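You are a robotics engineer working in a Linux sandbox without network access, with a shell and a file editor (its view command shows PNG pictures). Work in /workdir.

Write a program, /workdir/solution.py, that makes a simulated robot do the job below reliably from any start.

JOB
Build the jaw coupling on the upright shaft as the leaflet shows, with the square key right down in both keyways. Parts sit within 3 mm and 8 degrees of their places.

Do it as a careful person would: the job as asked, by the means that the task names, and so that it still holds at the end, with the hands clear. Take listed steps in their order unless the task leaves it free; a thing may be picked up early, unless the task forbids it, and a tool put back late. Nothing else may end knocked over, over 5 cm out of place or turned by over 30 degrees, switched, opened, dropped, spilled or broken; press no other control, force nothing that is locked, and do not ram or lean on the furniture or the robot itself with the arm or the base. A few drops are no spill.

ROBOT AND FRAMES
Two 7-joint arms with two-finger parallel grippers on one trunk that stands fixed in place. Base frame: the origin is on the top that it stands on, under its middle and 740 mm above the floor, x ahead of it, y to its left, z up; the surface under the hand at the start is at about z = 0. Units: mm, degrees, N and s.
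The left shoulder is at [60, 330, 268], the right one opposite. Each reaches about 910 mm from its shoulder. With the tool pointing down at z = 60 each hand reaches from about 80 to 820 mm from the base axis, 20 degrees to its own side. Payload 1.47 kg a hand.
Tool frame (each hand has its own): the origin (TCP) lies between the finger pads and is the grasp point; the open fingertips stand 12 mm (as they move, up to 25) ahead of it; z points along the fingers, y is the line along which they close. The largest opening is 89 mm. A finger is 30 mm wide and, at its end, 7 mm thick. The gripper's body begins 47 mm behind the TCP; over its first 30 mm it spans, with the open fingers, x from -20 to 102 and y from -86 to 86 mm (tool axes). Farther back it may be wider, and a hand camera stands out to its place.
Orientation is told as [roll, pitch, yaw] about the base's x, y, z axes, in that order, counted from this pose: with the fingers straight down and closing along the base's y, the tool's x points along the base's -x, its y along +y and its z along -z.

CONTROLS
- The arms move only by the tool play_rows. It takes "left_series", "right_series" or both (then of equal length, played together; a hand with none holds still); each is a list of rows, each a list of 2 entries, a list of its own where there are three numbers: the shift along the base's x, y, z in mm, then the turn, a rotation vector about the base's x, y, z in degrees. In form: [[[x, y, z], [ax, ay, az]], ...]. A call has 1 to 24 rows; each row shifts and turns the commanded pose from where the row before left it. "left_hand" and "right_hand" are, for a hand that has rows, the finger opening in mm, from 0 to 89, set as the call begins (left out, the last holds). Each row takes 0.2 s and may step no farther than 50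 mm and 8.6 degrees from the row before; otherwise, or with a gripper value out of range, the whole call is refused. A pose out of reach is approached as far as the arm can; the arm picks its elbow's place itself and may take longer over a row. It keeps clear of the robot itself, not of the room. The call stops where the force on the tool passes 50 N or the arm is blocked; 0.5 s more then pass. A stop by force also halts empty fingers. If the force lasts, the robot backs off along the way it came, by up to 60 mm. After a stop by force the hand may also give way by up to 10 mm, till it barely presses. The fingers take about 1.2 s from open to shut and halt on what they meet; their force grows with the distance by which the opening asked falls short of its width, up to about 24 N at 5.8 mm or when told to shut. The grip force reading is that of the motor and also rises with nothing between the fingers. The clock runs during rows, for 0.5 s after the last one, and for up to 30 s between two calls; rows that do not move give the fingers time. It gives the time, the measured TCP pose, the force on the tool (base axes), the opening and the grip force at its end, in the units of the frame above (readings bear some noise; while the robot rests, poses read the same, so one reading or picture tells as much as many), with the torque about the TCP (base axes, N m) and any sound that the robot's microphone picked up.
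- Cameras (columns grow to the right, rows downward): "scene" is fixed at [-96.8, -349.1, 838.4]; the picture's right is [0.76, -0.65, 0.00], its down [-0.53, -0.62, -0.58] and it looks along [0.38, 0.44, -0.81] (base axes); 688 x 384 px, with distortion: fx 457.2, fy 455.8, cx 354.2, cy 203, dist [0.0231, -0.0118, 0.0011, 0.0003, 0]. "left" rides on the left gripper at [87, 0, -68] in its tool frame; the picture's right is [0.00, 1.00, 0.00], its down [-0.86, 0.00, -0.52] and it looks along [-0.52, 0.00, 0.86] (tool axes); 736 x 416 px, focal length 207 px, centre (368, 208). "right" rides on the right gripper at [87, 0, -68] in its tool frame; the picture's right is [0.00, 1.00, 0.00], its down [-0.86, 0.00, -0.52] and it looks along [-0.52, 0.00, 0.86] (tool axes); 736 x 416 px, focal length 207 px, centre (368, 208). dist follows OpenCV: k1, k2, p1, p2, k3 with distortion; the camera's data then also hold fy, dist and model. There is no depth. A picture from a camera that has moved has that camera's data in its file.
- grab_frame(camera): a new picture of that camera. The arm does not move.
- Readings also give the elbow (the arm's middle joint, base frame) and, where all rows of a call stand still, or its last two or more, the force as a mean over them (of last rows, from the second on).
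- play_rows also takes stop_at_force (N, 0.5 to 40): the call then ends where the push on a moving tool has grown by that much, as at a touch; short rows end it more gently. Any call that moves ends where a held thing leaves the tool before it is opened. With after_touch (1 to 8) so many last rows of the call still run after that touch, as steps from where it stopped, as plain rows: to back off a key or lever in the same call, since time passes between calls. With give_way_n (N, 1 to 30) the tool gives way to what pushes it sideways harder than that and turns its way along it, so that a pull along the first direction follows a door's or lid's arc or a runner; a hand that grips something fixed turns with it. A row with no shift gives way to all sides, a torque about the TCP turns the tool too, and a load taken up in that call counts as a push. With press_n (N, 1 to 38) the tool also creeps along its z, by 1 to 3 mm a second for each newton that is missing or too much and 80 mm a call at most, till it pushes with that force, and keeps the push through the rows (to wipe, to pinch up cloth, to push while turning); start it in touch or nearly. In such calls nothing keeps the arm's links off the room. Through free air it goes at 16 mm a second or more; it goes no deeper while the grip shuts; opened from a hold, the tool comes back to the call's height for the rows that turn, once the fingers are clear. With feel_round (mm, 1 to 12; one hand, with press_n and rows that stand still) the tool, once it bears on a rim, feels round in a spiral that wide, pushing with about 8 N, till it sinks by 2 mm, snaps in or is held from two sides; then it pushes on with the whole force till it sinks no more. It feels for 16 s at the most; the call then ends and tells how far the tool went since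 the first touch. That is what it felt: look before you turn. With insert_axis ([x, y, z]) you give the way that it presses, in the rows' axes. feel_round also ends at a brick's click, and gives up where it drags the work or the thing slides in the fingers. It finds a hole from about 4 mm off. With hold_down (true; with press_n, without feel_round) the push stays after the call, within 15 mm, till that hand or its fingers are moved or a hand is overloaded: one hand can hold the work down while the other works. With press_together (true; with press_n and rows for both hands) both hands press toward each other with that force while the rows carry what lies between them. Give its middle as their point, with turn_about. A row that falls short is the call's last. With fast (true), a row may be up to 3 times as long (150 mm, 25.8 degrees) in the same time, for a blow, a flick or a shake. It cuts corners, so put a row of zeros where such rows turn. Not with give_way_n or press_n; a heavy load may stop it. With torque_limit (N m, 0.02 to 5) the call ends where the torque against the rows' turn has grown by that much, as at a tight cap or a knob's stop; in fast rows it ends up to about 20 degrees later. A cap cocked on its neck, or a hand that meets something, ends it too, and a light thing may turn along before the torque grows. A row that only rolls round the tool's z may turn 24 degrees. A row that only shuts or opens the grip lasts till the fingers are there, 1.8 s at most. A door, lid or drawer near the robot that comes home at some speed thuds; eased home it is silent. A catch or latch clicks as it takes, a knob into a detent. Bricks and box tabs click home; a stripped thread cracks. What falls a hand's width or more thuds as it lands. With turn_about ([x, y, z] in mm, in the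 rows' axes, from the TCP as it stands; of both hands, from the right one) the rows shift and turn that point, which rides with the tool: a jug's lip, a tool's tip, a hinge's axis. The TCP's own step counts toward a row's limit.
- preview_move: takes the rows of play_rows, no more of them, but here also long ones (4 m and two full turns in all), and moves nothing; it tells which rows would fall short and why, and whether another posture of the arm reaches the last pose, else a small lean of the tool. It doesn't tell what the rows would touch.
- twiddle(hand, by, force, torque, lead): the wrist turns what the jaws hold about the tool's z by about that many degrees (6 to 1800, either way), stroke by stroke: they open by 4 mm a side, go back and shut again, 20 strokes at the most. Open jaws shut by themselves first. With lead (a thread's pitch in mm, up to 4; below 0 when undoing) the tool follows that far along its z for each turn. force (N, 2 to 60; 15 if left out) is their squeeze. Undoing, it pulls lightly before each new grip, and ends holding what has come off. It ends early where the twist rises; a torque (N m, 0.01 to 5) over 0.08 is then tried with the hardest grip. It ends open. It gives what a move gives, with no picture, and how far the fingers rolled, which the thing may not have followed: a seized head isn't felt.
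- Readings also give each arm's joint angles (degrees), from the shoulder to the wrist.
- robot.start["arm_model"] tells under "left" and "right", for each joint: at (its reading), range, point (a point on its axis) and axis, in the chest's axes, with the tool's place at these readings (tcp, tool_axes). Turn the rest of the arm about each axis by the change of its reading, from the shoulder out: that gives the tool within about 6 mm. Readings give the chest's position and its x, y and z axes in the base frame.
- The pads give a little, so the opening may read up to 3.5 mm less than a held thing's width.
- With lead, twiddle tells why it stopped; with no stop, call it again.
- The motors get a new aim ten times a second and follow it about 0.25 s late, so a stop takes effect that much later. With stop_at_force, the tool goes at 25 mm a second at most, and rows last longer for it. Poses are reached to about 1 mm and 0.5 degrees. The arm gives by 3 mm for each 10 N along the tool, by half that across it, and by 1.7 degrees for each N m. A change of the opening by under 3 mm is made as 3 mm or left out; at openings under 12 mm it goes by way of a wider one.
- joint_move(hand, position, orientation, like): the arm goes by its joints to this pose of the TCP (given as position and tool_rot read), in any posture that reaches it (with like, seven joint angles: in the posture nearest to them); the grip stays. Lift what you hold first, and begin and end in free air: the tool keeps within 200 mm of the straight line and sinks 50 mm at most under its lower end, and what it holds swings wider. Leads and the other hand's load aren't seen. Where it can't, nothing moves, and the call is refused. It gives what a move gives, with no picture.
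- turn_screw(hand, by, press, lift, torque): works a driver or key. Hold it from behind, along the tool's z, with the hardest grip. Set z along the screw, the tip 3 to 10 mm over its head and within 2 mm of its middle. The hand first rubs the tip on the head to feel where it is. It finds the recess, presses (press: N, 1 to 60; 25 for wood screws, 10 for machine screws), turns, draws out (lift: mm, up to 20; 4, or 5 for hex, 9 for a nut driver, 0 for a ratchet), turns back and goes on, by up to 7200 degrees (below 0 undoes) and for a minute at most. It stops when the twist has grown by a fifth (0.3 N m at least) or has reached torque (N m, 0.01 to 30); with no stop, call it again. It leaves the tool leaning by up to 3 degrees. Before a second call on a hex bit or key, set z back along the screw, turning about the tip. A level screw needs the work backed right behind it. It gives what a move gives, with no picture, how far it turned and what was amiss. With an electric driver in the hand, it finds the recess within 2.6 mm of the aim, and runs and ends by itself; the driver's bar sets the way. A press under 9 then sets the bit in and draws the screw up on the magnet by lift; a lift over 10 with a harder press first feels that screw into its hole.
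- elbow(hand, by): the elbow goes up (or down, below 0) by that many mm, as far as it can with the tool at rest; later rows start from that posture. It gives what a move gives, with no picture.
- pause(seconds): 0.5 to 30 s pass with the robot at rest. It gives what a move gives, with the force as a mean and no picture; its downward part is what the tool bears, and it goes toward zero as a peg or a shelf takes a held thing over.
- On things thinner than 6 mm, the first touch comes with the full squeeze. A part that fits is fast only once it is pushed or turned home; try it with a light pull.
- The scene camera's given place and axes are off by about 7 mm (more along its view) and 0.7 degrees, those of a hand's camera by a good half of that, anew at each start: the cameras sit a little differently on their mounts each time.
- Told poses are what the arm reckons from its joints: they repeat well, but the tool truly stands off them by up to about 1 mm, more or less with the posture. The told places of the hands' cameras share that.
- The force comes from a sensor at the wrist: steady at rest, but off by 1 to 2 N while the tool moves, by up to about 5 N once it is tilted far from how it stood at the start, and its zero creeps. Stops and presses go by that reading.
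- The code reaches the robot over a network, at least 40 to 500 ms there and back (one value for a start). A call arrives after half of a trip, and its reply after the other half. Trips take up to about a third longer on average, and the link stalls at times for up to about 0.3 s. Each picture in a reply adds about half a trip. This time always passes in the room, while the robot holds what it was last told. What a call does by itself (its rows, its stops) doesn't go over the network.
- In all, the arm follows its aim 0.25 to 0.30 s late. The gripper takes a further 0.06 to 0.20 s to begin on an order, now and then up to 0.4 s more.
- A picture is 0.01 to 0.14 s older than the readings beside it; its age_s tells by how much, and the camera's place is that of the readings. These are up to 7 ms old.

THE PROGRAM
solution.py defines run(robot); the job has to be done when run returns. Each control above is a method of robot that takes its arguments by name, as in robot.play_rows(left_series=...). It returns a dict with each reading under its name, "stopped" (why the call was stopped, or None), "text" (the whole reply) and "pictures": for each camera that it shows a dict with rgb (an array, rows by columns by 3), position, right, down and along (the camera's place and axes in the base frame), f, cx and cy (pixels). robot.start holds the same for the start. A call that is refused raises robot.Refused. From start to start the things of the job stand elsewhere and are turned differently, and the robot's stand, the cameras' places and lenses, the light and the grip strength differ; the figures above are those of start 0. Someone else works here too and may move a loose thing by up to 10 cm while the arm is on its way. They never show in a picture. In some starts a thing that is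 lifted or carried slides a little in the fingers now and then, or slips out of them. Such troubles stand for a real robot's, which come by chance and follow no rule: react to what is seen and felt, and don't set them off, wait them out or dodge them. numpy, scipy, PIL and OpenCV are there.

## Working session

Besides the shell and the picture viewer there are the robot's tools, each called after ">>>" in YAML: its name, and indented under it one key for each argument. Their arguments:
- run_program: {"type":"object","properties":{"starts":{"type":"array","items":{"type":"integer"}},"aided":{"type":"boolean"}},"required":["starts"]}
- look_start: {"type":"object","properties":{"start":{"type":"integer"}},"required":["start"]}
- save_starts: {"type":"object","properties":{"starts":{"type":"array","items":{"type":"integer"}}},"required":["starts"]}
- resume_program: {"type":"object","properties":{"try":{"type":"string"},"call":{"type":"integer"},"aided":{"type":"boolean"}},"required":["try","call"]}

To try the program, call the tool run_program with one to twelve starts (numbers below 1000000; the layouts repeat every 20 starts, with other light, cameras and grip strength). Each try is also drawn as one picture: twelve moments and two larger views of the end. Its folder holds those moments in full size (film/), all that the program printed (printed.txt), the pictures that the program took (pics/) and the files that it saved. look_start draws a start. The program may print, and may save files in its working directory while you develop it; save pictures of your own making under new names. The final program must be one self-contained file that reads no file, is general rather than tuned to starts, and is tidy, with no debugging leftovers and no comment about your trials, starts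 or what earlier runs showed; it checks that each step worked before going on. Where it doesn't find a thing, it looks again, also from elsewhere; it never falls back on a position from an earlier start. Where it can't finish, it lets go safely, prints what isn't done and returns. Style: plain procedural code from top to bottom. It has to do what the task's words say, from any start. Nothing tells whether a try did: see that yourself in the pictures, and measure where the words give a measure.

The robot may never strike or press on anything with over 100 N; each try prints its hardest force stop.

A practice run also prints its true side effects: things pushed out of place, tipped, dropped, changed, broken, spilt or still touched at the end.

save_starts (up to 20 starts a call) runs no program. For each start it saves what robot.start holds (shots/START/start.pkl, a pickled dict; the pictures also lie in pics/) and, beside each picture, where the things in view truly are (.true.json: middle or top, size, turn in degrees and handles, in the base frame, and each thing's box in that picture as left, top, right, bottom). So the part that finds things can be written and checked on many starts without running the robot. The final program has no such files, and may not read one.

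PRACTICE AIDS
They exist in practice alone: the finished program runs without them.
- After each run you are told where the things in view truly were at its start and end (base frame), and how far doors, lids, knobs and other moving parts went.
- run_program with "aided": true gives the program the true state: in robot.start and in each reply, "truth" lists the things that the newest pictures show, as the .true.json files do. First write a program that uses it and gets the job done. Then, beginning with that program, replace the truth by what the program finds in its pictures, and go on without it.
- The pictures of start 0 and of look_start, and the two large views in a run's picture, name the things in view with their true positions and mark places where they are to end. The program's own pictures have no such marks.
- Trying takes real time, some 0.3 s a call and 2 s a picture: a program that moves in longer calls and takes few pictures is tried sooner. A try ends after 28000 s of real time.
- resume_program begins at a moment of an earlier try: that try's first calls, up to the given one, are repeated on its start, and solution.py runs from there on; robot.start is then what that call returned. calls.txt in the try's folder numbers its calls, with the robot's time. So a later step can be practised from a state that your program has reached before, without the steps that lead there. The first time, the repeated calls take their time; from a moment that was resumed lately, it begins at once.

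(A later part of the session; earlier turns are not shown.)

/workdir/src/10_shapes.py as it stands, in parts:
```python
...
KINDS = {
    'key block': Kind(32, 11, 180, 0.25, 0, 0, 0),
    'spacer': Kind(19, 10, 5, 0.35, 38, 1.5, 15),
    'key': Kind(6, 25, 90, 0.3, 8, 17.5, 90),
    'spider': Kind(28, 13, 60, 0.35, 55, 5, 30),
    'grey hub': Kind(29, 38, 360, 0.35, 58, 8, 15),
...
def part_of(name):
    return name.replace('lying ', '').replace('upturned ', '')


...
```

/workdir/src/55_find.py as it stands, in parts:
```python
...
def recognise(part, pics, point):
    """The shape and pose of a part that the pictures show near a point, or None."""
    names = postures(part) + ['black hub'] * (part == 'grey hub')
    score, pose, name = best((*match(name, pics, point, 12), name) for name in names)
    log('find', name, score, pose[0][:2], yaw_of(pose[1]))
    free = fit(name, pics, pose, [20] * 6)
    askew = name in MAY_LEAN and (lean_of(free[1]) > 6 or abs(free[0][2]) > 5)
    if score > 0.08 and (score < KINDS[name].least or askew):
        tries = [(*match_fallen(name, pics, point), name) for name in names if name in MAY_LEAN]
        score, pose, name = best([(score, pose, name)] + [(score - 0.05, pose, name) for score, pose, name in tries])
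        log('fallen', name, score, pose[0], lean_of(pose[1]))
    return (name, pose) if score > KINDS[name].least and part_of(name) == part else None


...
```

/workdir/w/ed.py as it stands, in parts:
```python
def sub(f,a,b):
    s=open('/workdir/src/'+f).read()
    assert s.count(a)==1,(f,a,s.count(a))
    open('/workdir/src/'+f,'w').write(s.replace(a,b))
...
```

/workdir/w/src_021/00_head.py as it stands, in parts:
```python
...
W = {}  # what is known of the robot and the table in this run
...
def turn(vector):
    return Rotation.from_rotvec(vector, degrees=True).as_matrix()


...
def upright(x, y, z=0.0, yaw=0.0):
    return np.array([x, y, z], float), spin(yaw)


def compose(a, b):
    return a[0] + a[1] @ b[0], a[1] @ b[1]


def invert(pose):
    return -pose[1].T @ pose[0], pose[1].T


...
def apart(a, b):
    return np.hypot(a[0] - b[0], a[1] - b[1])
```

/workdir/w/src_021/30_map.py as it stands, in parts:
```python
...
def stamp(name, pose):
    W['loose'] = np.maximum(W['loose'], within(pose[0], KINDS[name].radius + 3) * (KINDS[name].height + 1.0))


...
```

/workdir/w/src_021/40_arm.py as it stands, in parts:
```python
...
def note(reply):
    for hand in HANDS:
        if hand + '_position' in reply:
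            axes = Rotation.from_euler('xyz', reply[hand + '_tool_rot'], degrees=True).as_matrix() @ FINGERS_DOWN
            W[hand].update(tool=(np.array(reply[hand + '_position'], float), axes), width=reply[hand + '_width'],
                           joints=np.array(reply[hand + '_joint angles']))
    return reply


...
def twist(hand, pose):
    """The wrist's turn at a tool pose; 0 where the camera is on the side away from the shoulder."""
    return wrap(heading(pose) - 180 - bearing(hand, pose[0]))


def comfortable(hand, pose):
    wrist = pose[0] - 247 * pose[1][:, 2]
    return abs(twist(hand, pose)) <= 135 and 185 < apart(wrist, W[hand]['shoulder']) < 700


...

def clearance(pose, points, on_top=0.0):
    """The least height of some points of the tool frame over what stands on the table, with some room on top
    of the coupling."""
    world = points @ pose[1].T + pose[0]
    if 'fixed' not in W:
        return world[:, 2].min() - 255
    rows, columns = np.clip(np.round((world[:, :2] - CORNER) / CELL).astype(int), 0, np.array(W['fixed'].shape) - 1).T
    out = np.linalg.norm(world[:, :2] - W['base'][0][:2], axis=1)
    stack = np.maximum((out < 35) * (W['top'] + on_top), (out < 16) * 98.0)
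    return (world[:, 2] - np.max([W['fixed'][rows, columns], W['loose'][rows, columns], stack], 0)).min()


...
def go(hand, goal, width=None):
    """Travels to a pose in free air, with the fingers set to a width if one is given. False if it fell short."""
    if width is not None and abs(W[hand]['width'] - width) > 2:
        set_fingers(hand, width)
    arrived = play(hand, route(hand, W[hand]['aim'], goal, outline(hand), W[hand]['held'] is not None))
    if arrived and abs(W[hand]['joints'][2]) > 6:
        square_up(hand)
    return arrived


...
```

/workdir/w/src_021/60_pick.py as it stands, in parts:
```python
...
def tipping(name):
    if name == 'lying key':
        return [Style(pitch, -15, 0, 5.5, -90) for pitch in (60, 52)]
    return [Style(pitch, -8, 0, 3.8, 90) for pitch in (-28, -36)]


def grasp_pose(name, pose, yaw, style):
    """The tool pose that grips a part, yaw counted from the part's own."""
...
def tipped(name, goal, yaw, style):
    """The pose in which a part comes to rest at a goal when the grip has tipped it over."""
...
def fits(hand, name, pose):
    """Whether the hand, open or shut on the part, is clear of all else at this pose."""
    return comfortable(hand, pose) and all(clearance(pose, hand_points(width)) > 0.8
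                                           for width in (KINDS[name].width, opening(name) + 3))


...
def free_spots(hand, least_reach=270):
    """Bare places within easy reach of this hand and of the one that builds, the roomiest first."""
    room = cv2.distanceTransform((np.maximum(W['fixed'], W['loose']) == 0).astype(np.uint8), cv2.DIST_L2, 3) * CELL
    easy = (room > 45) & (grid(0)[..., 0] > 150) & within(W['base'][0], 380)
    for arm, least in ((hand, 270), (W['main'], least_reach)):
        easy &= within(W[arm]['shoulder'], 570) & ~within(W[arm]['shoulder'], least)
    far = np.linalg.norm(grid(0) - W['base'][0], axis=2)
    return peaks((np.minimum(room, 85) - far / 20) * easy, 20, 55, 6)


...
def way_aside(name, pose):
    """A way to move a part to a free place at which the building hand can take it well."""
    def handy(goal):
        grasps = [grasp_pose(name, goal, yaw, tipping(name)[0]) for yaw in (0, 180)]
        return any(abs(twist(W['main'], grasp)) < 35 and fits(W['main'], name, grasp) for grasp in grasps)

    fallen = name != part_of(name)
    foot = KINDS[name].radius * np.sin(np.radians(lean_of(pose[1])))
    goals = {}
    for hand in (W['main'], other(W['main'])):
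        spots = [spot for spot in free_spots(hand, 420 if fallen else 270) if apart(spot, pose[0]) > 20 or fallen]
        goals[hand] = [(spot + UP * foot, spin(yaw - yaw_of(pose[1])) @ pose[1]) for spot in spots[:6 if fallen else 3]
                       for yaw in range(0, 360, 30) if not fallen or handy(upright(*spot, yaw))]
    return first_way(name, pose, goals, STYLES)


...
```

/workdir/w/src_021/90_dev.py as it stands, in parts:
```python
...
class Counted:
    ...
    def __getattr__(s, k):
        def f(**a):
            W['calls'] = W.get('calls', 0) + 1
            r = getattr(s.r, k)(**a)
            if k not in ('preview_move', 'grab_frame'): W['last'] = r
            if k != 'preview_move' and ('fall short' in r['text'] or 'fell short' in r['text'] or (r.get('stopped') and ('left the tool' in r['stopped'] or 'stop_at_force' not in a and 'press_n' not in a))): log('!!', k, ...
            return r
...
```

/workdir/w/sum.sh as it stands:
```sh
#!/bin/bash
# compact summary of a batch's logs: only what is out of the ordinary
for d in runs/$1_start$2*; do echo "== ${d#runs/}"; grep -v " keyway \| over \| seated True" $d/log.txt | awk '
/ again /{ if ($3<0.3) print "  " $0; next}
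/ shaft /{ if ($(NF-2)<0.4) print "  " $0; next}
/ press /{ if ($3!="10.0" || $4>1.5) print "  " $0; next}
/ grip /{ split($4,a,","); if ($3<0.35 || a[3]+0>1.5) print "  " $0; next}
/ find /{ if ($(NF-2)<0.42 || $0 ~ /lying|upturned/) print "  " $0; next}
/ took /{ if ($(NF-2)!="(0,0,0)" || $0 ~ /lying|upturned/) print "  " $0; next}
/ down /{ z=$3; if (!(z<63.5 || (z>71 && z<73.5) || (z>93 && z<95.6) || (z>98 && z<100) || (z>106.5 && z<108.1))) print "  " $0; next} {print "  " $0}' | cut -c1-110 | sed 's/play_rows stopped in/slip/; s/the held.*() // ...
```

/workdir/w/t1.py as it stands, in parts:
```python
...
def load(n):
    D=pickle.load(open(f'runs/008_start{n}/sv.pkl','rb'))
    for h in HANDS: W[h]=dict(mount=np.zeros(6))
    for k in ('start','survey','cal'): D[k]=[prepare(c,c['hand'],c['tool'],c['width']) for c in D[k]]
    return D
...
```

```bash
cd /workdir && sed -n '/^34[0-9] /,$p' runs/022_start145/log.txt | cut -c1-140; w/sum.sh 022 143
```

```text
340 again 0.46 (-1.2,0,0)
343 took r black hub (0,0,0) 58.0 (-0.6,-0.7,37)
346 !! play_rows stopped in row 11 (right hand): the held () (409,-474,82) -> (328,-327,132)
356 find lying black hub 0.08 (323,-313) -70.7
356 fallen upturned black hub 0.11 (352,-321,40) 57.7
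356 glimpse black hub 0.16 (342,-293,0)
363 find lying black hub 0.22 (334,-283) 0.81
363 fallen lying black hub 0.22 (334,-283,0) 0.00
363 glimpse black hub 0.18 (339,-284,12)
392 find lying black hub 0.53 (481,-532) 47.9
397 again 0.64 (-1.2,-1.2,0)
400 again 0.44 (-1.2,-1.2,0)
403 took r lying black hub (-28,-8.0,0) 57.6 (5.6,-0.2,39)
405 !! play_rows stopped in row 3 (right hand): the held  () (490,-522,49) -> (490,-522,82)
413 find lying black hub 0.11 (482,-542) -108.0
413 fallen lying black hub 0.11 (482,-542,0) 0.00
413 glimpse black hub 0.19 (417,-526,0)
419 find upturned black hub 0.53 (419,-525) -0.08
425 again 0.59 (0,0,0)
428 again 0.55 (-1.2,1.2,0)
431 took r upturned black hub (-28,-8.0,0) 58.0 (-1.7,-1.3,32)
434 !! play_rows stopped in row 7 (right hand): the held  () (430,-531,72) -> (407,-430,90)
443 find black hub 0.01 (403,-434) 111.5
443 glimpse black hub 0.10 (411,-497,12)
449 find black hub 0.13 (418,-508) -54.4
449 fallen black hub 0.15 (403,-524,12) 39.7
449 glimpse black hub 0.25 (406,-525,0)
478 find upturned black hub 0.52 (406,-523) -2.0
484 again 0.60 (0,0,0)
487 again 0.62 (0,0,0)
490 took r upturned black hub (-28,-8.0,0) 58.0 (1.2,-0.1,31)
493 !! play_rows stopped in row 1 (right hand): the held  () (419,-523,74) -> (419,-523,73)
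501 find black hub 0.10 (412,-510) 144.2
501 fallen black hub 0.11 (419,-509,6.6) 22.7
501 glimpse black hub 0.22 (417,-489,0)
507 find upturned black hub 0.52 (416,-489) 4.1
513 again 0.59 (0,0,0)
516 again 0.53 (-1.2,1.2,0)
519 took r upturned black hub (-28,-8.0,0) 58.0 (0.4,-2.2,32)
523 !! play_rows stopped in row 6 (right hand): the arm w () (324,-69,101) -> (304,-2.5,87)
528 set upturned black hub (-0.1,-0.1,13)
539 find upturned black hub 0.51 (416,-491) 0.53
545 again 0.59 (0,0,0)
548 again 0.53 (-1.2,1.2,0)
551 took r upturned black hub (-28,-8.0,0) 58.0 (2.2,-0.5,30)
558 set upturned black hub (0.2,0,6.2)
569 find lying black hub 0.47 (319,13) 59.8
574 again 0.66 (0,0,0)
577 again 0.52 (0,0,0)
580 took r lying black hub (-28,-8.0,0) 57.6 (5.3,-0.1,39)
582 !! play_rows stopped in row 3 (right hand): the held  () (326,25,50) -> (326,24,82)
590 find black hub 0.03 (329,22) 76.7
590 glimpse black hub 0.13 (352,77,0)
596 find upturned black hub 0.54 (352,78) 101.5
601 again 0.51 (0,0,0)
604 again 0.54 (-1.2,-1.2,0)
607 took r upturned black hub (-28,-8.0,0) 58.0 (-2.9,0.1,33)
610 !! play_rows stopped in row 1 (right hand): the held  () (359,89,74) -> (359,88,74)
618 find upturned black hub 0.51 (344,69) 99.7
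623 again 0.55 (0,0,0)
626 again 0.55 (-2.4,-2.4,0)
629 took r upturned black hub (-28,-8.0,0) 58.0 (-3.2,-0.6,33)
633 !! joint_move stopped (right hand): the arm was blocke () ->
634 set upturned black hub (2.3,-1.6,25)
646 find black hub 0.04 (398,14) 153.2
646 glimpse black hub 0.11 (448,54,0)
652 find upturned black hub 0.51 (448,53) 95.9
657 again 0.56 (0,0,0)
660 again 0.55 (-1.2,-1.2,0)
663 took r upturned black hub (-28,-8.0,0) 58.0 (0.2,-1.8,31)
666 !! play_rows stopped in row 15 (right hand): the arm  () (456,63,73) -> (392,-1.2,86)
669 set upturned black hub (-0.9,0.1,4.1)
679 find upturned black hub 0.53 (448,51) 87.7
684 again 0.58 (0,0,0)
687 again 0.51 (-1.2,-1.2,0)
690 took r upturned black hub (-28,-8.0,0) 58.0 (-1.4,-0.4,33)
693 !! play_rows stopped in row 1 (right hand): the held  () (455,62,74) -> (455,62,73)
701 find upturned black hub 0.53 (437,43) 88.5
706 again 0.57 (0,0,0)
709 again 0.59 (-1.2,-1.2,0)
712 took r upturned black hub (-28,-8.0,0) 58.0 (2.2,0,30)
716 !! joint_move stopped (right hand): the arm was blocke () ->
717 set upturned black hub (-16,7.1,7.3)
729 find lying black hub 0.49 (391,15) 47.1
734 again 0.63 (0,0,0)
737 again 0.53 (0,-1.2,0)
740 took r lying black hub (-28,-8.0,0) 57.6 (5.9,-0.7,39)
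746 set lying black hub (0.4,0.1,14)
757 find black hub 0.51 (264,40) -156.8
762 again 0.61 (0,0,0)
765 again 0.48 (0,0,0)
768 took r black hub (0,0,0) 58.0 (0.1,-0.2,37)
774 grip 0.51 (0,-0.2,-0.1) (0,0,-0.2)
777 over (0,-0.5,-0.3)
778 down 99.0 (-3.7,-0.2,4.7) (0.4,-0.2)
789 shaft black hub 0.56 (0.3,0.4,-1.1) 0.67
789 seated True (0.5,0.6) -0.47
== 022_start143
  79 down 63.9 (-0.3,-0.5,1.0) (-0.2,-0.3)
  80 down 63.9 (-0.3,-0.3,0.5)
  286 took r grey hub (-18,0,0) 58.0 (3.7,-0.3,34)
  292 set grey hub (0,0.1,-0.3)
  317 !! slip row 13 (right hand): (242,106,74) -> (272,-4.3,135)
  325 shaft grey hub 0.22 (0.7,0.3,-1.9) 2.3
  331 find lying grey hub 0.11 (282,-4.1) 91.5
  331 fallen upturned grey hub 0.24 (242,-12,27) 55.9
  331 glimpse grey hub 0.15 (278,-21,12)
  338 find lying grey hub 0.30 (282,-19) 5.1
  338 !! no way lying grey hub (282,-19,0)
  368 glimpse grey hub 0.27 (211,-257,0)
  375 find lying grey hub 0.39 (266,87) 90.8
  383 again 0.22 (0,-1.2,0)
  386 took r lying grey hub (-28,-8.0,0) 57.6 (5.9,-0.2,39)
  392 set lying grey hub (-0.1,0.2,0.6)
  426 down 75.1 (-0.4,-0.6,-1.9) (0.2,-0.1)
  427 down 75.0 (-0.1,-0.3,-1.9)
  437 seated False (-0.5,0.5) -1.5
  537 down 106.5 (0,-0.2,0.1) (-0.1,-0.3)
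  587 took r black hub (-10,0,0) 58.0 (2.8,-0.3,39)
  593 set black hub (0.2,0.2,0.2)
```

View /workdir/runs/022_start145/film.png

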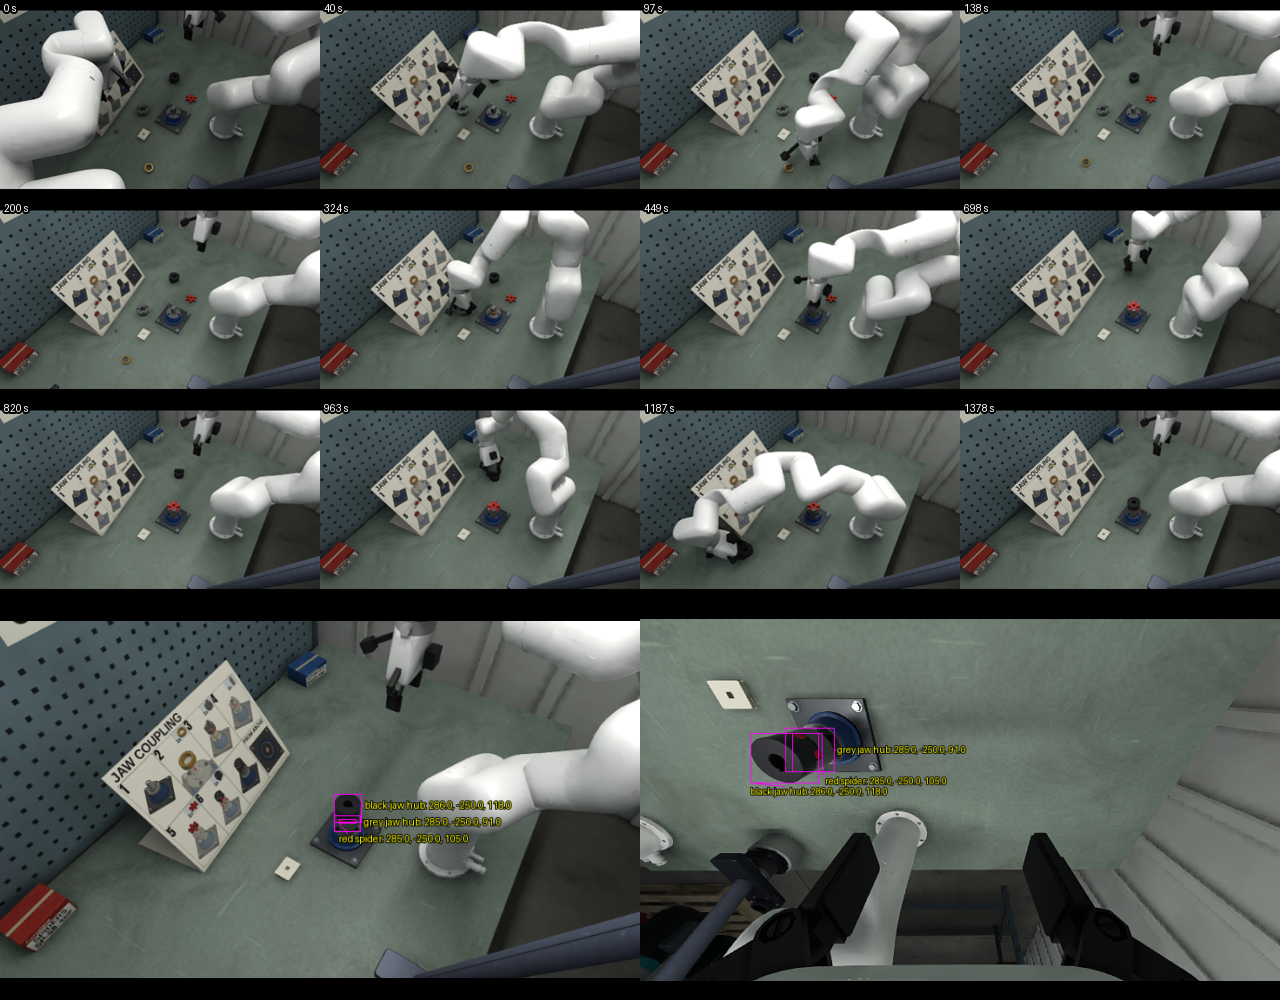

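```bash
cd /workdir && grep -nE "^ *(52[0-9]|63[0-4]|66[4-9]|71[3-7])\b" runs/022_start145/calls.txt | cut -c1-330; ls runs/022_start145/film
```

```text
520:520 937.2 s play_rows
521:521 938.7 s play_rows
522:522 944.5 s play_rows
523:523 947.6 s play_rows
524:524 954.4 s play_rows
525:525 956.4 s play_rows
526:526 958.4 s joint_move
527:527 960.5 s play_rows
528:528 962.7 s play_rows
529:529 964.5 s play_rows
630:630 1115.4 s play_rows
631:631 1116.9 s play_rows
632:632 1121.3 s play_rows
633:633 1122.7 s joint_move
634:634 1124.1 s play_rows
664:664 1170.1 s play_rows
665:665 1171.7 s play_rows
666:666 1175.7 s play_rows
667:667 1179.8 s play_rows
668:668 1182.0 s play_rows
669:669 1186.7 s play_rows
713:713 1249.0 s play_rows
714:714 1250.5 s play_rows
715:715 1254.6 s play_rows
716:716 1256.1 s joint_move
717:717 1258.3 s play_rows
00_0s.png
01_40s.png
02_97s.png
03_138s.png
04_200s.png
05_324s.png
06_449s.png
07_698s.png
08_820s.png
09_963s.png
10_1187s.png
11_1378s.png
```

```bash
cd /workdir && cat src/x0.py; cat > solution.py <<'EOF'
def run(robot):
    print(robot.start['text'])
    robot.grab_frame(camera='scene')
    robot.grab_frame(camera='right')
EOF
```

```text
def resume_state(robot, folder, call=None):
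    import pickle
    old = pickle.load(open('/workdir/runs/%s/W.pkl' % folder, 'rb')); meta = pickle.load(open('/workdir/runs/%s/meta.pkl' % folder, 'rb'))
    W.clear(); W.update(old); W['robot'] = Counted(robot); W['calls'] = 0
    note(W['robot'].pause(seconds=0.5))
    for h in HANDS: W[h]['aim'] = W[h]['tool']; W[h]['held'] = None; W[h]['parked'] = False
    if call:
        m = [m for m in meta['pics'] if m['call'] <= call][-1]
        h = m['hand']; W[h]['held'] = m['held']; W[h]['seen'] = m['seen']
        return h
```

>>> resume_program:
  try: "runs/022_start145"
  call: 523

```text
start 145: the program ran to its end; ended at 949 s after 2 calls; force stops 0; side effects: jc upper is still touched; picture: runs/023_start145/film.png
truly, at the start (base frame, mm): brass spacer middle [247.0, 16.0, 5.0], turned 4.0 degrees; grey jaw hub middle [434.0, -205.0, 19.0], turned 46.0 degrees; square key middle [476.0, -46.0, 13.0], turned 33.0 degrees; red spider middle [266.0, -403.0, 7.0], turned 171.0 degrees; black jaw hub middle [409.0, -474.0, 19.0], turned -55.0 degrees; leaflet middle [635.0, -190.0, 133.0], turned -83.0 degrees; key block middle [355.0, -100.0, 6.0], turned -90.0 degrees
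truly, at the end (base frame, mm): grey jaw hub middle [285.0, -250.0, 91.0], turned -90.0 degrees; square key middle [273.0, -250.0, 85.0], turned 90.0 degrees; red spider middle [285.0, -250.0, 105.0], turned -150.0 degrees; black jaw hub middle [309.0, 6.0, 74.0], turned -30.0 degrees; key block middle [355.0, -100.0, 6.0], turned -90.0 degrees; leaflet middle [635.0, -190.0, 133.0], turned -83.0 degrees
time_s: 947.6
left_position: [280.0, 470.5, 290.0]
left_tool_rot: [-0.1, 0.1, 179.9]
left_contact_force: [0.5, -0.5, 0.7]
left_moment: [0.06, 0.07, 0.0]
left_width: 88.8
left_gripper_force: 0.0
left_joint angles: [-10.6, -46.2, -15.4, 143.0, -11.2, 82.1, -19.9]
left_elbow: [-116.0, 311.1, 508.0]
right_position: [304.3, -2.3, 87.1]
right_tool_rot: [0.4, 62.0, -119.9]
right_contact_force: [1.6, 0.6, -4.3]
right_moment: [-0.17, 0.19, 0.1]
right_width: 58.0
right_gripper_force: 27.3
right_joint angles: [84.0, 42.3, -37.4, 165.7, -15.4, -87.4, 20.1]
right_elbow: [116.2, -107.0, 457.2]
right joints allow a turn about the tool's z of: [290.0, -80.0]
the right forearm leant on something, up to 53 N
chest position: [-0.1, -0.1, 267.9]
chest axes: [[1.0, 0.0, 0.0], [0.0, 1.0, 0.0], [0.0, 0.0, 1.0]]
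hardest press of base, trunk or arm so far: 50 N
stops so far: 1
stopped in row 6 (right hand): the arm was blocked (forearm on something outside); the commanded pose is now the measured one
```

View /workdir/runs/023_start145/film.png

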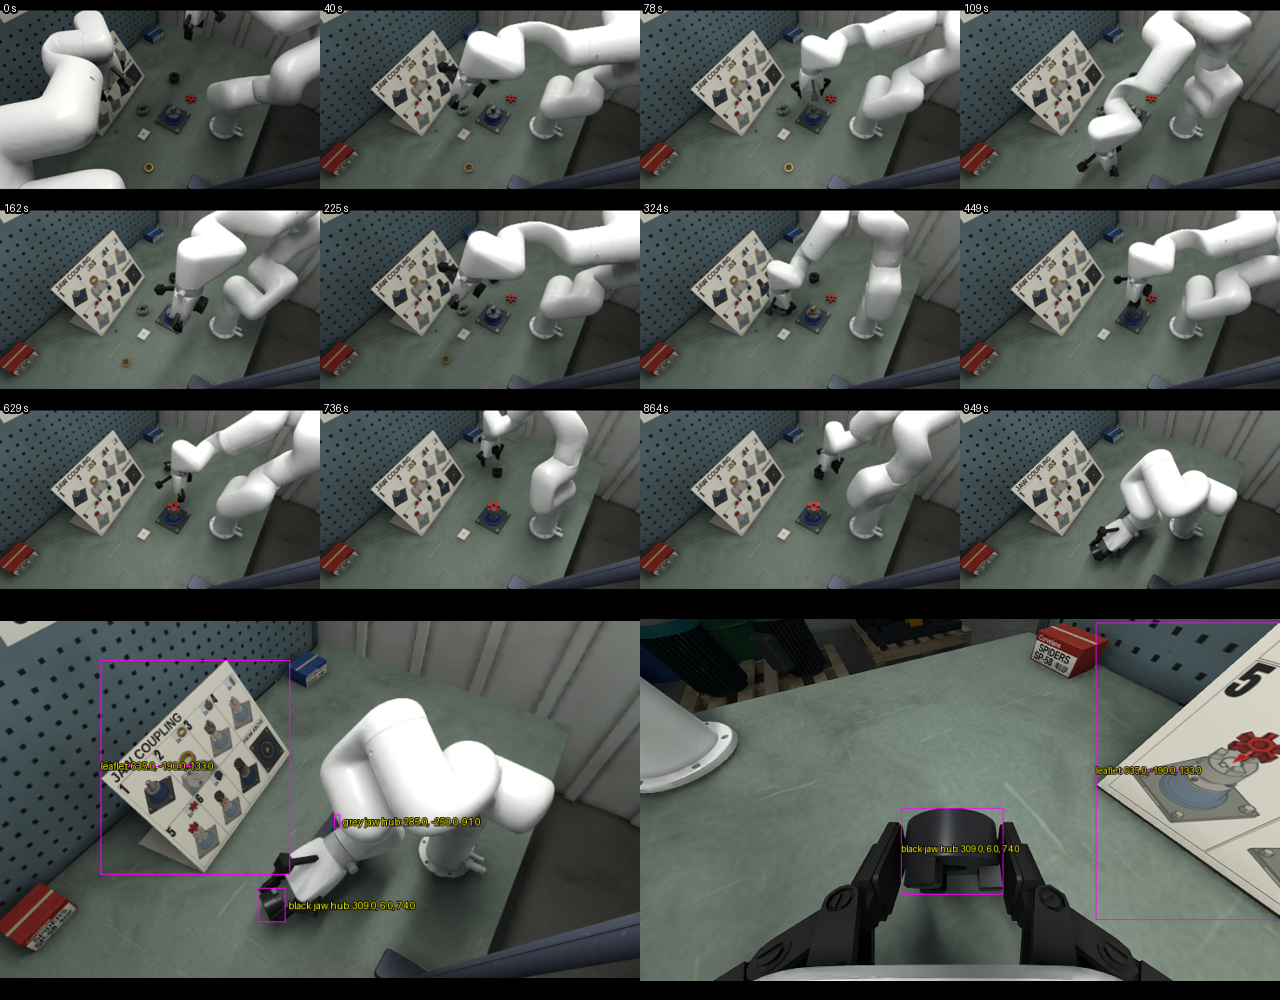

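```bash
cd /workdir && cat > w/k1.py <<'EOF'
exec(open('w/lib.py').read())
S=pickle.load(open('shots/0/start.pkl','rb'))
m=S['arm_model']['right']
print({k:np.round(v,2).tolist() for k,v in m.items()})
def fk(j):
    R=np.eye(3);t=np.zeros(3);pts=[];axs=[]
    for at,p,a,q in zip(m['at'],m['point'],m['axis'],j):
        p=np.array(p,float);a=np.array(a,float);a/=np.linalg.norm(a)
        pts.append(R@p+t);axs.append(R@a)
        r=turn(a*(q-at));t=t+R@(p-r@p);R=R@r
    return np.array(pts)+S['chest position'],np.array(axs),R@np.array(m['tcp'])+t+S['chest position'],R@np.array(m['tool_axes']).T
for j in ([84.0, 42.3, -37.4, 165.7, -15.4, -87.4, 20.1],m['at']):
    p,a,tcp,ax=fk(j);print(np.c_[p,a]);print(tcp);print(ax);print((p-tcp)@ax)
EOF
python3 w/k1.py
```

```text
Traceback (most recent call last):
  File "/workdir/w/k1.py", line 4, in <module>
    print({k:np.round(v,2).tolist() for k,v in m.items()})
             ~~~~~~~~^^^^^
numpy._core._exceptions._UFuncOutputCastingError: Cannot cast ufunc 'multiply' output from dtype('float64') to dtype('bool') with casting rule 'same_kind'
```

View /workdir/runs/022_start145/film/10_1187s.png

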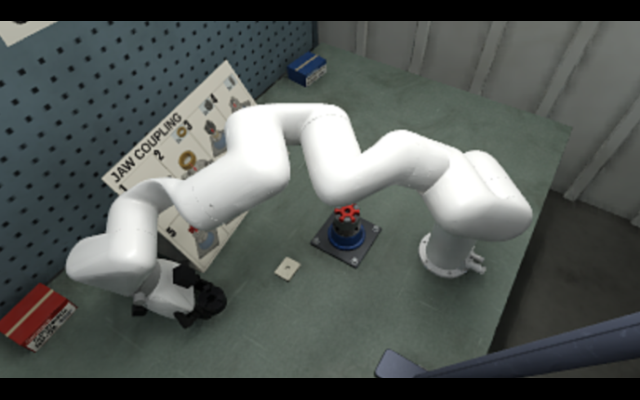

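```bash
cd /workdir && sed -i 's/^print({k:np.round.*$/print(m)/' w/k1.py && python3 w/k1.py
```

```text
{'at': [62.8, -24.36, -23.31, 112.28, -9.39, 90.37, -138.51], 'range': [[-175.0, 175.0], [-116.0, 118.0], [-175.0, 175.0], [-3.0, 181.0], [-175.0, 175.0], [-95.0, 178.0], [-175.0, 175.0]], 'point': [[60.0, -330.0, 0.0], [60.0, -330.0, 0.0], [4.7, -437.5, 266.9], [43.3, -407.9, 286.8], [308.6, -191.6, 365.1], [308.6, -191.6, 365.1], [365.6, -141.5, 268.0]], 'axis': [[0.0, 0.0, 1.0], [-0.8894, 0.4571, 0.0], [-0.1886, -0.3669, 0.9109], [-0.6521, 0.7404, 0.1632], [0.751, 0.6603, 0.0052], [-0.6603, 0.751, 0.0], [-0.001, -0.0008, -1.0]], 'slides': [False, False, False, False, False, False, False], 'tcp': [365.4, -141.6, 118.2], 'tool_axes': [[-1.0, 0.003, 0.001], [0.003, 1.0, -0.0008], [-0.001, -0.0008, -1.0]]}
[[  60.   -330.    268.2     0.      0.      1.  ]
 [  60.   -330.    268.2    -0.99    0.1     0.  ]
 [  80.57 -133.91  484.94    0.07    0.67    0.74]
 [ 115.54 -106.54  456.84   -0.74    0.53   -0.41]
 [ 199.91 -232.65  140.16    0.1    -0.52   -0.85]
 [ 199.91 -232.65  140.16   -0.89    0.33   -0.3 ]
 [ 237.3  -116.51  157.54    0.44    0.76   -0.47]]
[303.97  -2.3   87.18]
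[[ 0.24  0.86  0.44]
 [ 0.41 -0.5   0.76]
 [ 0.88  0.   -0.47]]
[[ -30.95  -45.6  -443.44]
 [ -30.95  -45.6  -443.44]
 [ 244.98 -126.17 -386.67]
 [ 239.54 -109.76 -337.03]
 [ -71.44   26.09 -246.8 ]
 [ -71.44   26.09 -246.8 ]
 [  -0.05   -0.02 -149.8 ]]
[[  60.   -330.    268.2     0.      0.      1.  ]
 [  60.   -330.    268.2    -0.89    0.46    0.  ]
 [   4.7  -437.5   535.1    -0.19   -0.37    0.91]
 [  43.3  -407.9   555.     -0.65    0.74    0.16]
 [ 308.6  -191.6   633.3     0.75    0.66    0.01]
 [ 308.6  -191.6   633.3    -0.66    0.75    0.  ]
 [ 365.6  -141.5   536.2    -0.     -0.     -1.  ]]
[ 365.4 -141.6  386.4]
[[-1.  0. -0.]
 [ 0.  1. -0.]
 [ 0. -0. -1.]]
[[ 304.72 -189.22  118.66]
 [ 304.72 -189.22  118.66]
 [ 359.96 -297.1  -148.1 ]
 [ 321.47 -267.4  -168.06]
 [  56.9   -50.37 -246.8 ]
 [  56.9   -50.37 -246.8 ]
 [  -0.05   -0.02 -149.8 ]]
```

>>> resume_program:
  try: "runs/022_start145"
  call: 633

```text
start 145: the program ran to its end; ended at 1131 s after 2 calls; force stops 0; side effects: none; picture: runs/024_start145/film.png
truly, at the start (base frame, mm): brass spacer middle [247.0, 16.0, 5.0], turned 4.0 degrees; grey jaw hub middle [434.0, -205.0, 19.0], turned 46.0 degrees; square key middle [476.0, -46.0, 13.0], turned 33.0 degrees; red spider middle [266.0, -403.0, 7.0], turned 171.0 degrees; black jaw hub middle [409.0, -474.0, 19.0], turned -55.0 degrees; leaflet middle [635.0, -190.0, 133.0], turned -83.0 degrees; key block middle [355.0, -100.0, 6.0], turned -90.0 degrees
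truly, at the end (base frame, mm): grey jaw hub middle [285.0, -250.0, 91.0], turned -88.0 degrees; red spider middle [286.0, -250.0, 105.0], turned -148.0 degrees; key block middle [355.0, -100.0, 6.0], turned -90.0 degrees; leaflet middle [635.0, -190.0, 133.0], turned -83.0 degrees
time_s: 1130.0
left_position: [280.0, 470.4, 290.0]
left_tool_rot: [-0.1, 0.1, 179.9]
left_contact_force: [0.1, -0.5, 0.5]
left_moment: [0.06, 0.03, 0.0]
left_width: 88.8
left_gripper_force: 0.0
left_joint angles: [-10.6, -46.1, -15.3, 143.0, -11.2, 82.1, -19.9]
left_elbow: [-116.0, 311.1, 508.0]
right_position: [376.4, -34.9, 117.7]
right_tool_rot: [9.0, 73.7, -131.0]
right_contact_force: [1.0, 0.6, 0.3]
right_moment: [-0.09, 0.13, -0.03]
right_width: 0.0
right_gripper_force: 21.4
right_joint angles: [102.2, 61.7, -52.1, 163.5, 9.5, -88.8, 48.5]
right_elbow: [43.2, -54.0, 379.2]
the right wrist leant on something, up to 50 N
chest position: [-0.1, -0.1, 267.9]
chest axes: [[1.0, 0.0, 0.0], [0.0, 1.0, 0.0], [0.0, 0.0, 1.0]]
hardest press of base, trunk or arm so far: 54 N
stops so far: 4
stopped (right hand): the arm was blocked (hand on something outside); the commanded pose is now the measured one
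```

>>> resume_program:
  try: "runs/022_start145"
  call: 666

```text
start 145: the program ran to its end; ended at 1186 s after 2 calls; force stops 0; side effects: jc hub is still touched; jc spider is still touched; picture: runs/025_start145/film.png
truly, at the start (base frame, mm): brass spacer middle [247.0, 16.0, 5.0], turned 4.0 degrees; grey jaw hub middle [434.0, -205.0, 19.0], turned 46.0 degrees; square key middle [476.0, -46.0, 13.0], turned 33.0 degrees; red spider middle [266.0, -403.0, 7.0], turned 171.0 degrees; black jaw hub middle [409.0, -474.0, 19.0], turned -55.0 degrees; leaflet middle [635.0, -190.0, 133.0], turned -83.0 degrees; key block middle [355.0, -100.0, 6.0], turned -90.0 degrees
truly, at the end (base frame, mm): key block middle [355.0, -100.0, 6.0], turned -90.0 degrees; leaflet middle [635.0, -190.0, 133.0], turned -83.0 degrees; spiders carton middle [730.0, 270.0, 25.0], turned -86.0 degrees
time_s: 1184.3
left_position: [279.9, 470.5, 290.0]
left_tool_rot: [-0.1, 0.1, 180.0]
left_contact_force: [0.2, -0.6, 0.6]
left_moment: [0.08, 0.04, 0.01]
left_width: 88.8
left_gripper_force: 0.0
left_joint angles: [-10.6, -46.2, -15.3, 143.0, -11.2, 82.1, -19.9]
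left_elbow: [-116.0, 311.1, 508.0]
right_position: [392.2, -1.0, 88.8]
right_tool_rot: [4.3, 62.0, -131.2]
right_contact_force: [0.7, 0.5, 0.8]
right_moment: [-0.15, 0.16, -0.02]
right_width: 0.0
right_gripper_force: 18.4
right_joint angles: [49.6, 32.3, -4.1, 158.4, 1.0, -72.6, 0.4]
right_elbow: [193.2, -180.0, 488.2]
right joints allow a turn about the tool's z of: [290.0, -230.0]
the right forearm leant on something, up to 30 N
chest position: [-0.1, -0.1, 267.9]
chest axes: [[1.0, 0.0, 0.0001], [0.0, 1.0, -0.0001], [-0.0001, 0.0001, 1.0]]
hardest press of base, trunk or arm so far: 54 N
stops so far: 5
stopped in row 15 (right hand): the arm was blocked (forearm on something outside); the commanded pose is now the measured one
```

```bash
cd /workdir && cat >> w/k1.py <<'EOF'
print('-----')
for j in ([84.0, 42.3, -37.4, 165.7, -15.4, -87.4, 20.1],[102.2, 61.7, -52.1, 163.5, 9.5, -88.8, 48.5],[49.6, 32.3, -4.1, 158.4, 1.0, -72.6, 0.4]):
    p,a,tcp,ax=fk(j);print('wrist',p[5],'axis6',a[5],'axis5',a[4],'elbow',p[3],'dist',apart(p[5],(285,-250)), 'side',(np.array([285,-250,111])-p[5])@a[5],'along',(np.array([285,-250,111])-p[5])@a[4])
EOF
python3 w/k1.py | sed -n '/-----/,$p'; grep -h "took.*\(lying\|upturned\)" runs/0*/log.txt | awk '{print $3,$4,$5,$6,$7}' | sed 's/) .*/)/' | sort | uniq -c
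```

```text
-----
wrist [ 199.91 -232.65  140.16] axis6 [-0.89  0.33 -0.3 ] axis5 [ 0.1  -0.52 -0.85] elbow [ 115.54 -106.54  456.84] dist 86.8397943469762 side -72.80733741962457 along 41.96153440725296
wrist [ 221.61 -240.31  140.69] axis6 [-0.57  0.34 -0.75] axis5 [ 0.38 -0.7  -0.61] elbow [ 42.75 -54.16 378.72] dist 64.13040421821451 side -17.03842247322576 along 48.89636750583943
wrist [ 211.77 -179.39  137.23] axis6 [-0.71  0.7  -0.04] axis5 [-0.1  -0.16 -0.98] elbow [ 193.   -179.46  487.87] dist 101.72909380677703 side -100.54394464412665 along 29.605776026906135
      1 l lying black hub (-28,-8.0,0)
      2 l lying black hub (0,0,0)
      1 l lying grey hub (-28,-8.0,0)
      1 l lying key (-10,-8.0,0)
      1 l lying key (60,-15,0)
      1 l upturned black hub (-28,-8.0,0)
      1 l upturned grey hub (-28,-8.0,0)
      3 r lying black hub (-28,-8.0,0)
      1 r lying black hub -28
      1 r lying grey hub (-28,-8.0,0)
      1 r lying key (-10,-8.0,0)
      1 r lying key (60,-15,0)
      1 r lying key 60 8.1
      9 r upturned black hub (-28,-8.0,0)
      1 r upturned black hub -28
```

View /workdir/runs/025_start145/film.png

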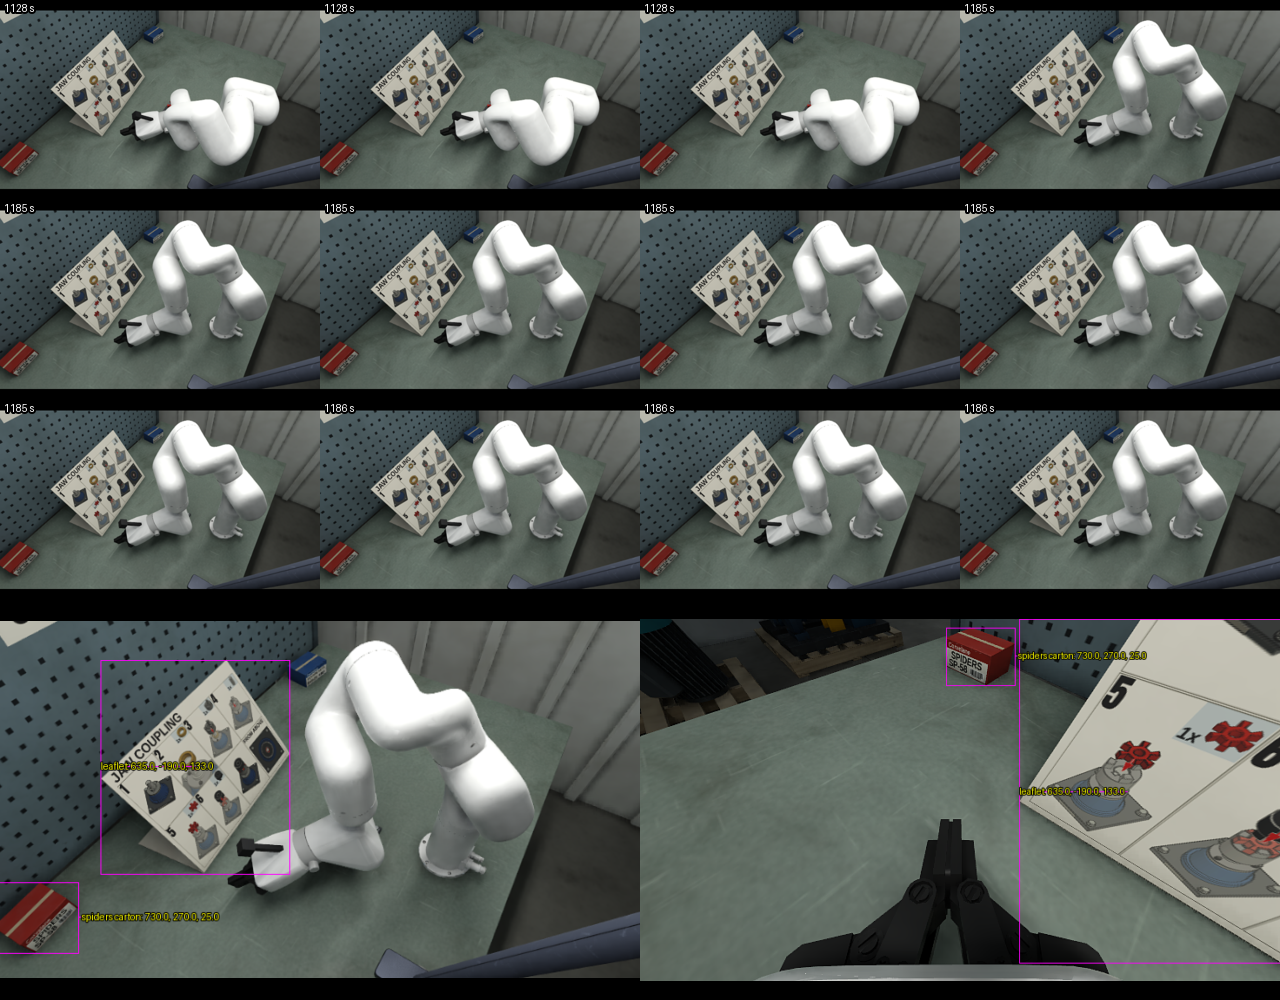

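```bash
cd /workdir && python3 - <<'EOF'
exec(open('/workdir/w/ed.py').read())
sub('40_arm.py','''def clearance(pose, points, on_top=0.0):''','''UNDER_WRIST = np.array([[x, y, -60] for x in range(-120, 121, 15) for y in range(-120, 121, 15) if np.hypot(x, y) < 121])


def leans_back(pose):
    return pose[1][2, 0] > 0.5


def clearance(pose, points, on_top=0.0):''')
sub('40_arm.py','''    of the coupling."""
    world = points @ pose[1].T + pose[0]
''','''    of the coupling. Where the tool leans far back, the arm's wrist hangs low and counts too."""
    world = points @ pose[1].T + pose[0]
    if leans_back(pose):
        world = np.vstack([world, pose[0] + pose[1] @ [-76, 0, -247] + UNDER_WRIST])
''')
sub('40_arm.py',"if arrived and abs(W[hand]['joints'][2]) > 6:","if arrived and abs(W[hand]['joints'][2]) > 6 and not leans_back(goal):")
sub('55_find.py',"""    return (name, pose) if score > KINDS[name].least and part_of(name) == part else None
""","""    beside_housing = apart(pose[0], W['base'][0]) > 45
    return (name, pose) if score > KINDS[name].least and part_of(name) == part and beside_housing else None
""")
sub('60_pick.py',"* easy, 20, 55, 6)","* easy, 20, 55, 10)")
sub('60_pick.py',"spots[:6 if fallen else 3]","spots[:10 if fallen else 3]")
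EOF
cat > w/c4.py <<'EOF'
exec(open('w/lib.py').read())
def log(*a,**k):pass
seen=set()
for d in sorted(glob.glob('runs/02[0-2]_start*'))+sorted(glob.glob('runs/01[5-9]_start*'))+sorted(glob.glob('runs/01[0-3]_start*')):
    n=int(d.split('start')[1])%20
    if n in seen or not os.path.exists(d+'/W.pkl'): continue
    seen.add(n)
    W.clear();W.update(pickle.load(open(d+'/W.pkl','rb')));W['top']=110.;W['failed']=[]
    # worst case: later parts at their start places
    for part in ('spider','black hub','key'):
        for pl in W['places'].get(part,[])[:1]: stamp(*pl)
    h=W['main'];spots=free_spots(h,420);out=[]
    for name in ('lying grey hub','upturned black hub'):
        st=tipping(name)[0];pose=upright(0,0);grasp=grasp_pose(name,pose,0,st);ok=[]
        for sp in spots:
            ends=[compose(tipped(name,upright(*sp,y),0,st),compose(invert(pose),grasp)) for y in range(0,360,30)]
            ends=[e for e in ends if fits(h,name,e)]
            ok.append(int(min([abs(twist(h,e)) for e in ends],default=-1)))
        out.append(ok)
    name='lying key';ok=[]
    for sp in spots:
        gs=[grasp_pose(name,upright(*sp,y),0,tipping(name)[0]) for y in range(0,360,30)]
        ok.append(int(min([abs(twist(h,g)) for g in gs if fits(h,name,g)],default=-1)))
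    print(n,h[0],W['base'][0][:2].round(),out[0],out[1],ok)
EOF
python3 w/c4.py
```

```text
1 r [ 286. -250.] [114, 63, 23, 48, 70, 31, 34, 25, 45, 8] [54, 33, 24, 18, 39, 1, 34, 25, 15, 9] [55, 34, 24, 18, 40, 1, 35, 25, 15, 9]
7 r [ 236. -200.] [33, 71, 60, 37, 48, 56, 44, 64, 52, 40] [33, 10, 60, 37, 18, 56, 44, 64, 52, 40] [65, 42, 61, 38, 18, 57, 45, 65, 53, 41]
17 l [336.  -1.] [22, 58, 33, 43, 49, 10, 46, 15, 9, 7] [22, 2, 3, 43, 49, 10, 46, 15, 9, 7] [23, 2, 3, 44, 50, 10, 47, 15, 9, 7]
0 l [336.  99.] [47, -1, 10, 80, 6, 3, 14, 3, 13, 60] [47, -1, 10, 80, 6, 3, 14, 3, 13, 60] [48, 103, 11, 81, 6, 3, 14, 3, 13, 31]
2 r [ 335. -100.] [30, 6, 31, 13, 7, 28, 13, 35, 12, 10] [0, 6, 31, 13, 7, 28, 13, 5, 12, 10] [0, 6, 31, 14, 7, 29, 13, 36, 12, 11]
5 r [ 285. -251.] [-1, 23, 45, 31, 22, 8, 28, 45, 49, 21] [53, 23, 15, 0, 22, 8, 28, 14, 50, 21] [54, 24, 15, 0, 22, 8, 29, 15, 81, 21]
9 r [335.  -1.] [125, 73, 70, 100, 76, -1, -1, 25, 51, 23] [125, 73, 70, 20, 76, -1, 105, 25, 51, 23] [126, -1, 71, 21, 47, -1, -1, 97, 52, 24]
10 l [287.  50.] [-1, 38, -1, -1, 14, 14, 39, 37, 14, 20] [24, 7, 18, 0, 14, 14, 8, 6, 14, 20] [-1, 8, 132, 0, 14, 14, 9, 7, 14, 20]
11 l [335.  99.] [24, 34, 0, 71, 52, 7, 28, 4, 14, 10] [24, 34, 0, 10, 22, 7, 28, 4, 14, 10] [25, 35, 0, 10, 22, 7, 29, 4, 15, 10]
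3 r [285. -50.] [20, 45, 30, 30, -1, 17, -1, -1, 47, 26] [20, 15, 0, 0, -1, 12, 107, 27, 47, 26] [20, 46, 0, 0, -1, 13, 108, 2, 17, 26]
4 l [336.   0.] [120, -1, 2, 115, -1, -1, 5, -1, 9, 35] [30, 6, 2, 55, 2, -1, 36, -1, 9, 4] [31, 6, 2, 56, 2, 23, 5, 74, 10, 4]
6 r [ 335. -101.] [121, 6, 90, 67, 27, 43, 74, 65, 43, 4] [30, 6, 30, 6, 27, 13, 44, 5, 12, 4] [0, 6, 30, 6, 27, 44, 45, 5, 13, 4]
8 r [334.  -1.] [35, 13, 40, 32, 15, 10, 15, 11, 18, 20] [35, 13, 40, 32, 15, 40, 15, 11, 18, 20] [35, 13, 41, 33, 16, 10, 15, 11, 18, 21]
16 r [335.   0.] [64, 16, 41, 47, 5, 2, 115, -1, 40, -1] [34, 14, 10, 16, 5, 2, 55, 59, 9, -1] [34, 16, 11, 14, 5, 2, 56, 29, 41, -1]
14 r [ 336. -100.] [85, 29, 42, 36, 49, 30, 36, 13, 26, 29] [85, 29, 42, 5, 49, 30, 6, 13, 26, 29] [87, 30, 43, 5, 50, 31, 6, 13, 27, 30]
```

```bash
cd /workdir && python3 - <<'EOF'
exec(open('/workdir/w/ed.py').read())
sub('40_arm.py','''def leans_back(pose):
    return pose[1][2, 0] > 0.5


def clearance''','''def clearance''')
sub('40_arm.py','''def comfortable(hand, pose):
    wrist = pose[0] - 247 * pose[1][:, 2]
    return abs(twist(hand, pose)) <= 135 and''','''def leans_back(pose):
    return pose[1][2, 0] > 0.5


def comfortable(hand, pose):
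    wrist = pose[0] - 247 * pose[1][:, 2]
    return abs(twist(hand, pose)) <= (95 if leans_back(pose) else 135) and''')
EOF
sed -i "s/str(r.get('stopped'))\[:40\]/str(r.get('stopped'))[-70:-0 or None][:0] + str(r.get('stopped')).split('): ')[-1][:45]/" src/90_dev.py && python3 - <<'EOF'
s=open('/workdir/src/90_dev.py').read()
s=s.replace("str(r.get('stopped'))[-70:-0 or None][:0] + ","")
s=s.replace("            return r\n","            if k != 'preview_move' and 'leant' in r['text']: log('!!', 'LEAN', [l for l in r['text'].split('\\n') if 'leant' in l][0])\n            return r\n")
open('/workdir/src/90_dev.py','w').write(s)
EOF
sed -i "s/play_rows stopped in\/slip\/; s\/the held.\*() \/\//play_rows the held[^(]*() \/slip \//" w/sum.sh; tail -1 w/sum.sh | cut -c1-400; ./build.sh 90_dev
```

```text
/ down /{ z=$3; if (!(z<63.5 || (z>71 && z<73.5) || (z>93 && z<95.6) || (z>98 && z<100) || (z>106.5 && z<108.1))) print "  " $0; next} {print "  " $0}' | cut -c1-110 | sed 's/play_rows the held[^(]*() /slip /'; done
```

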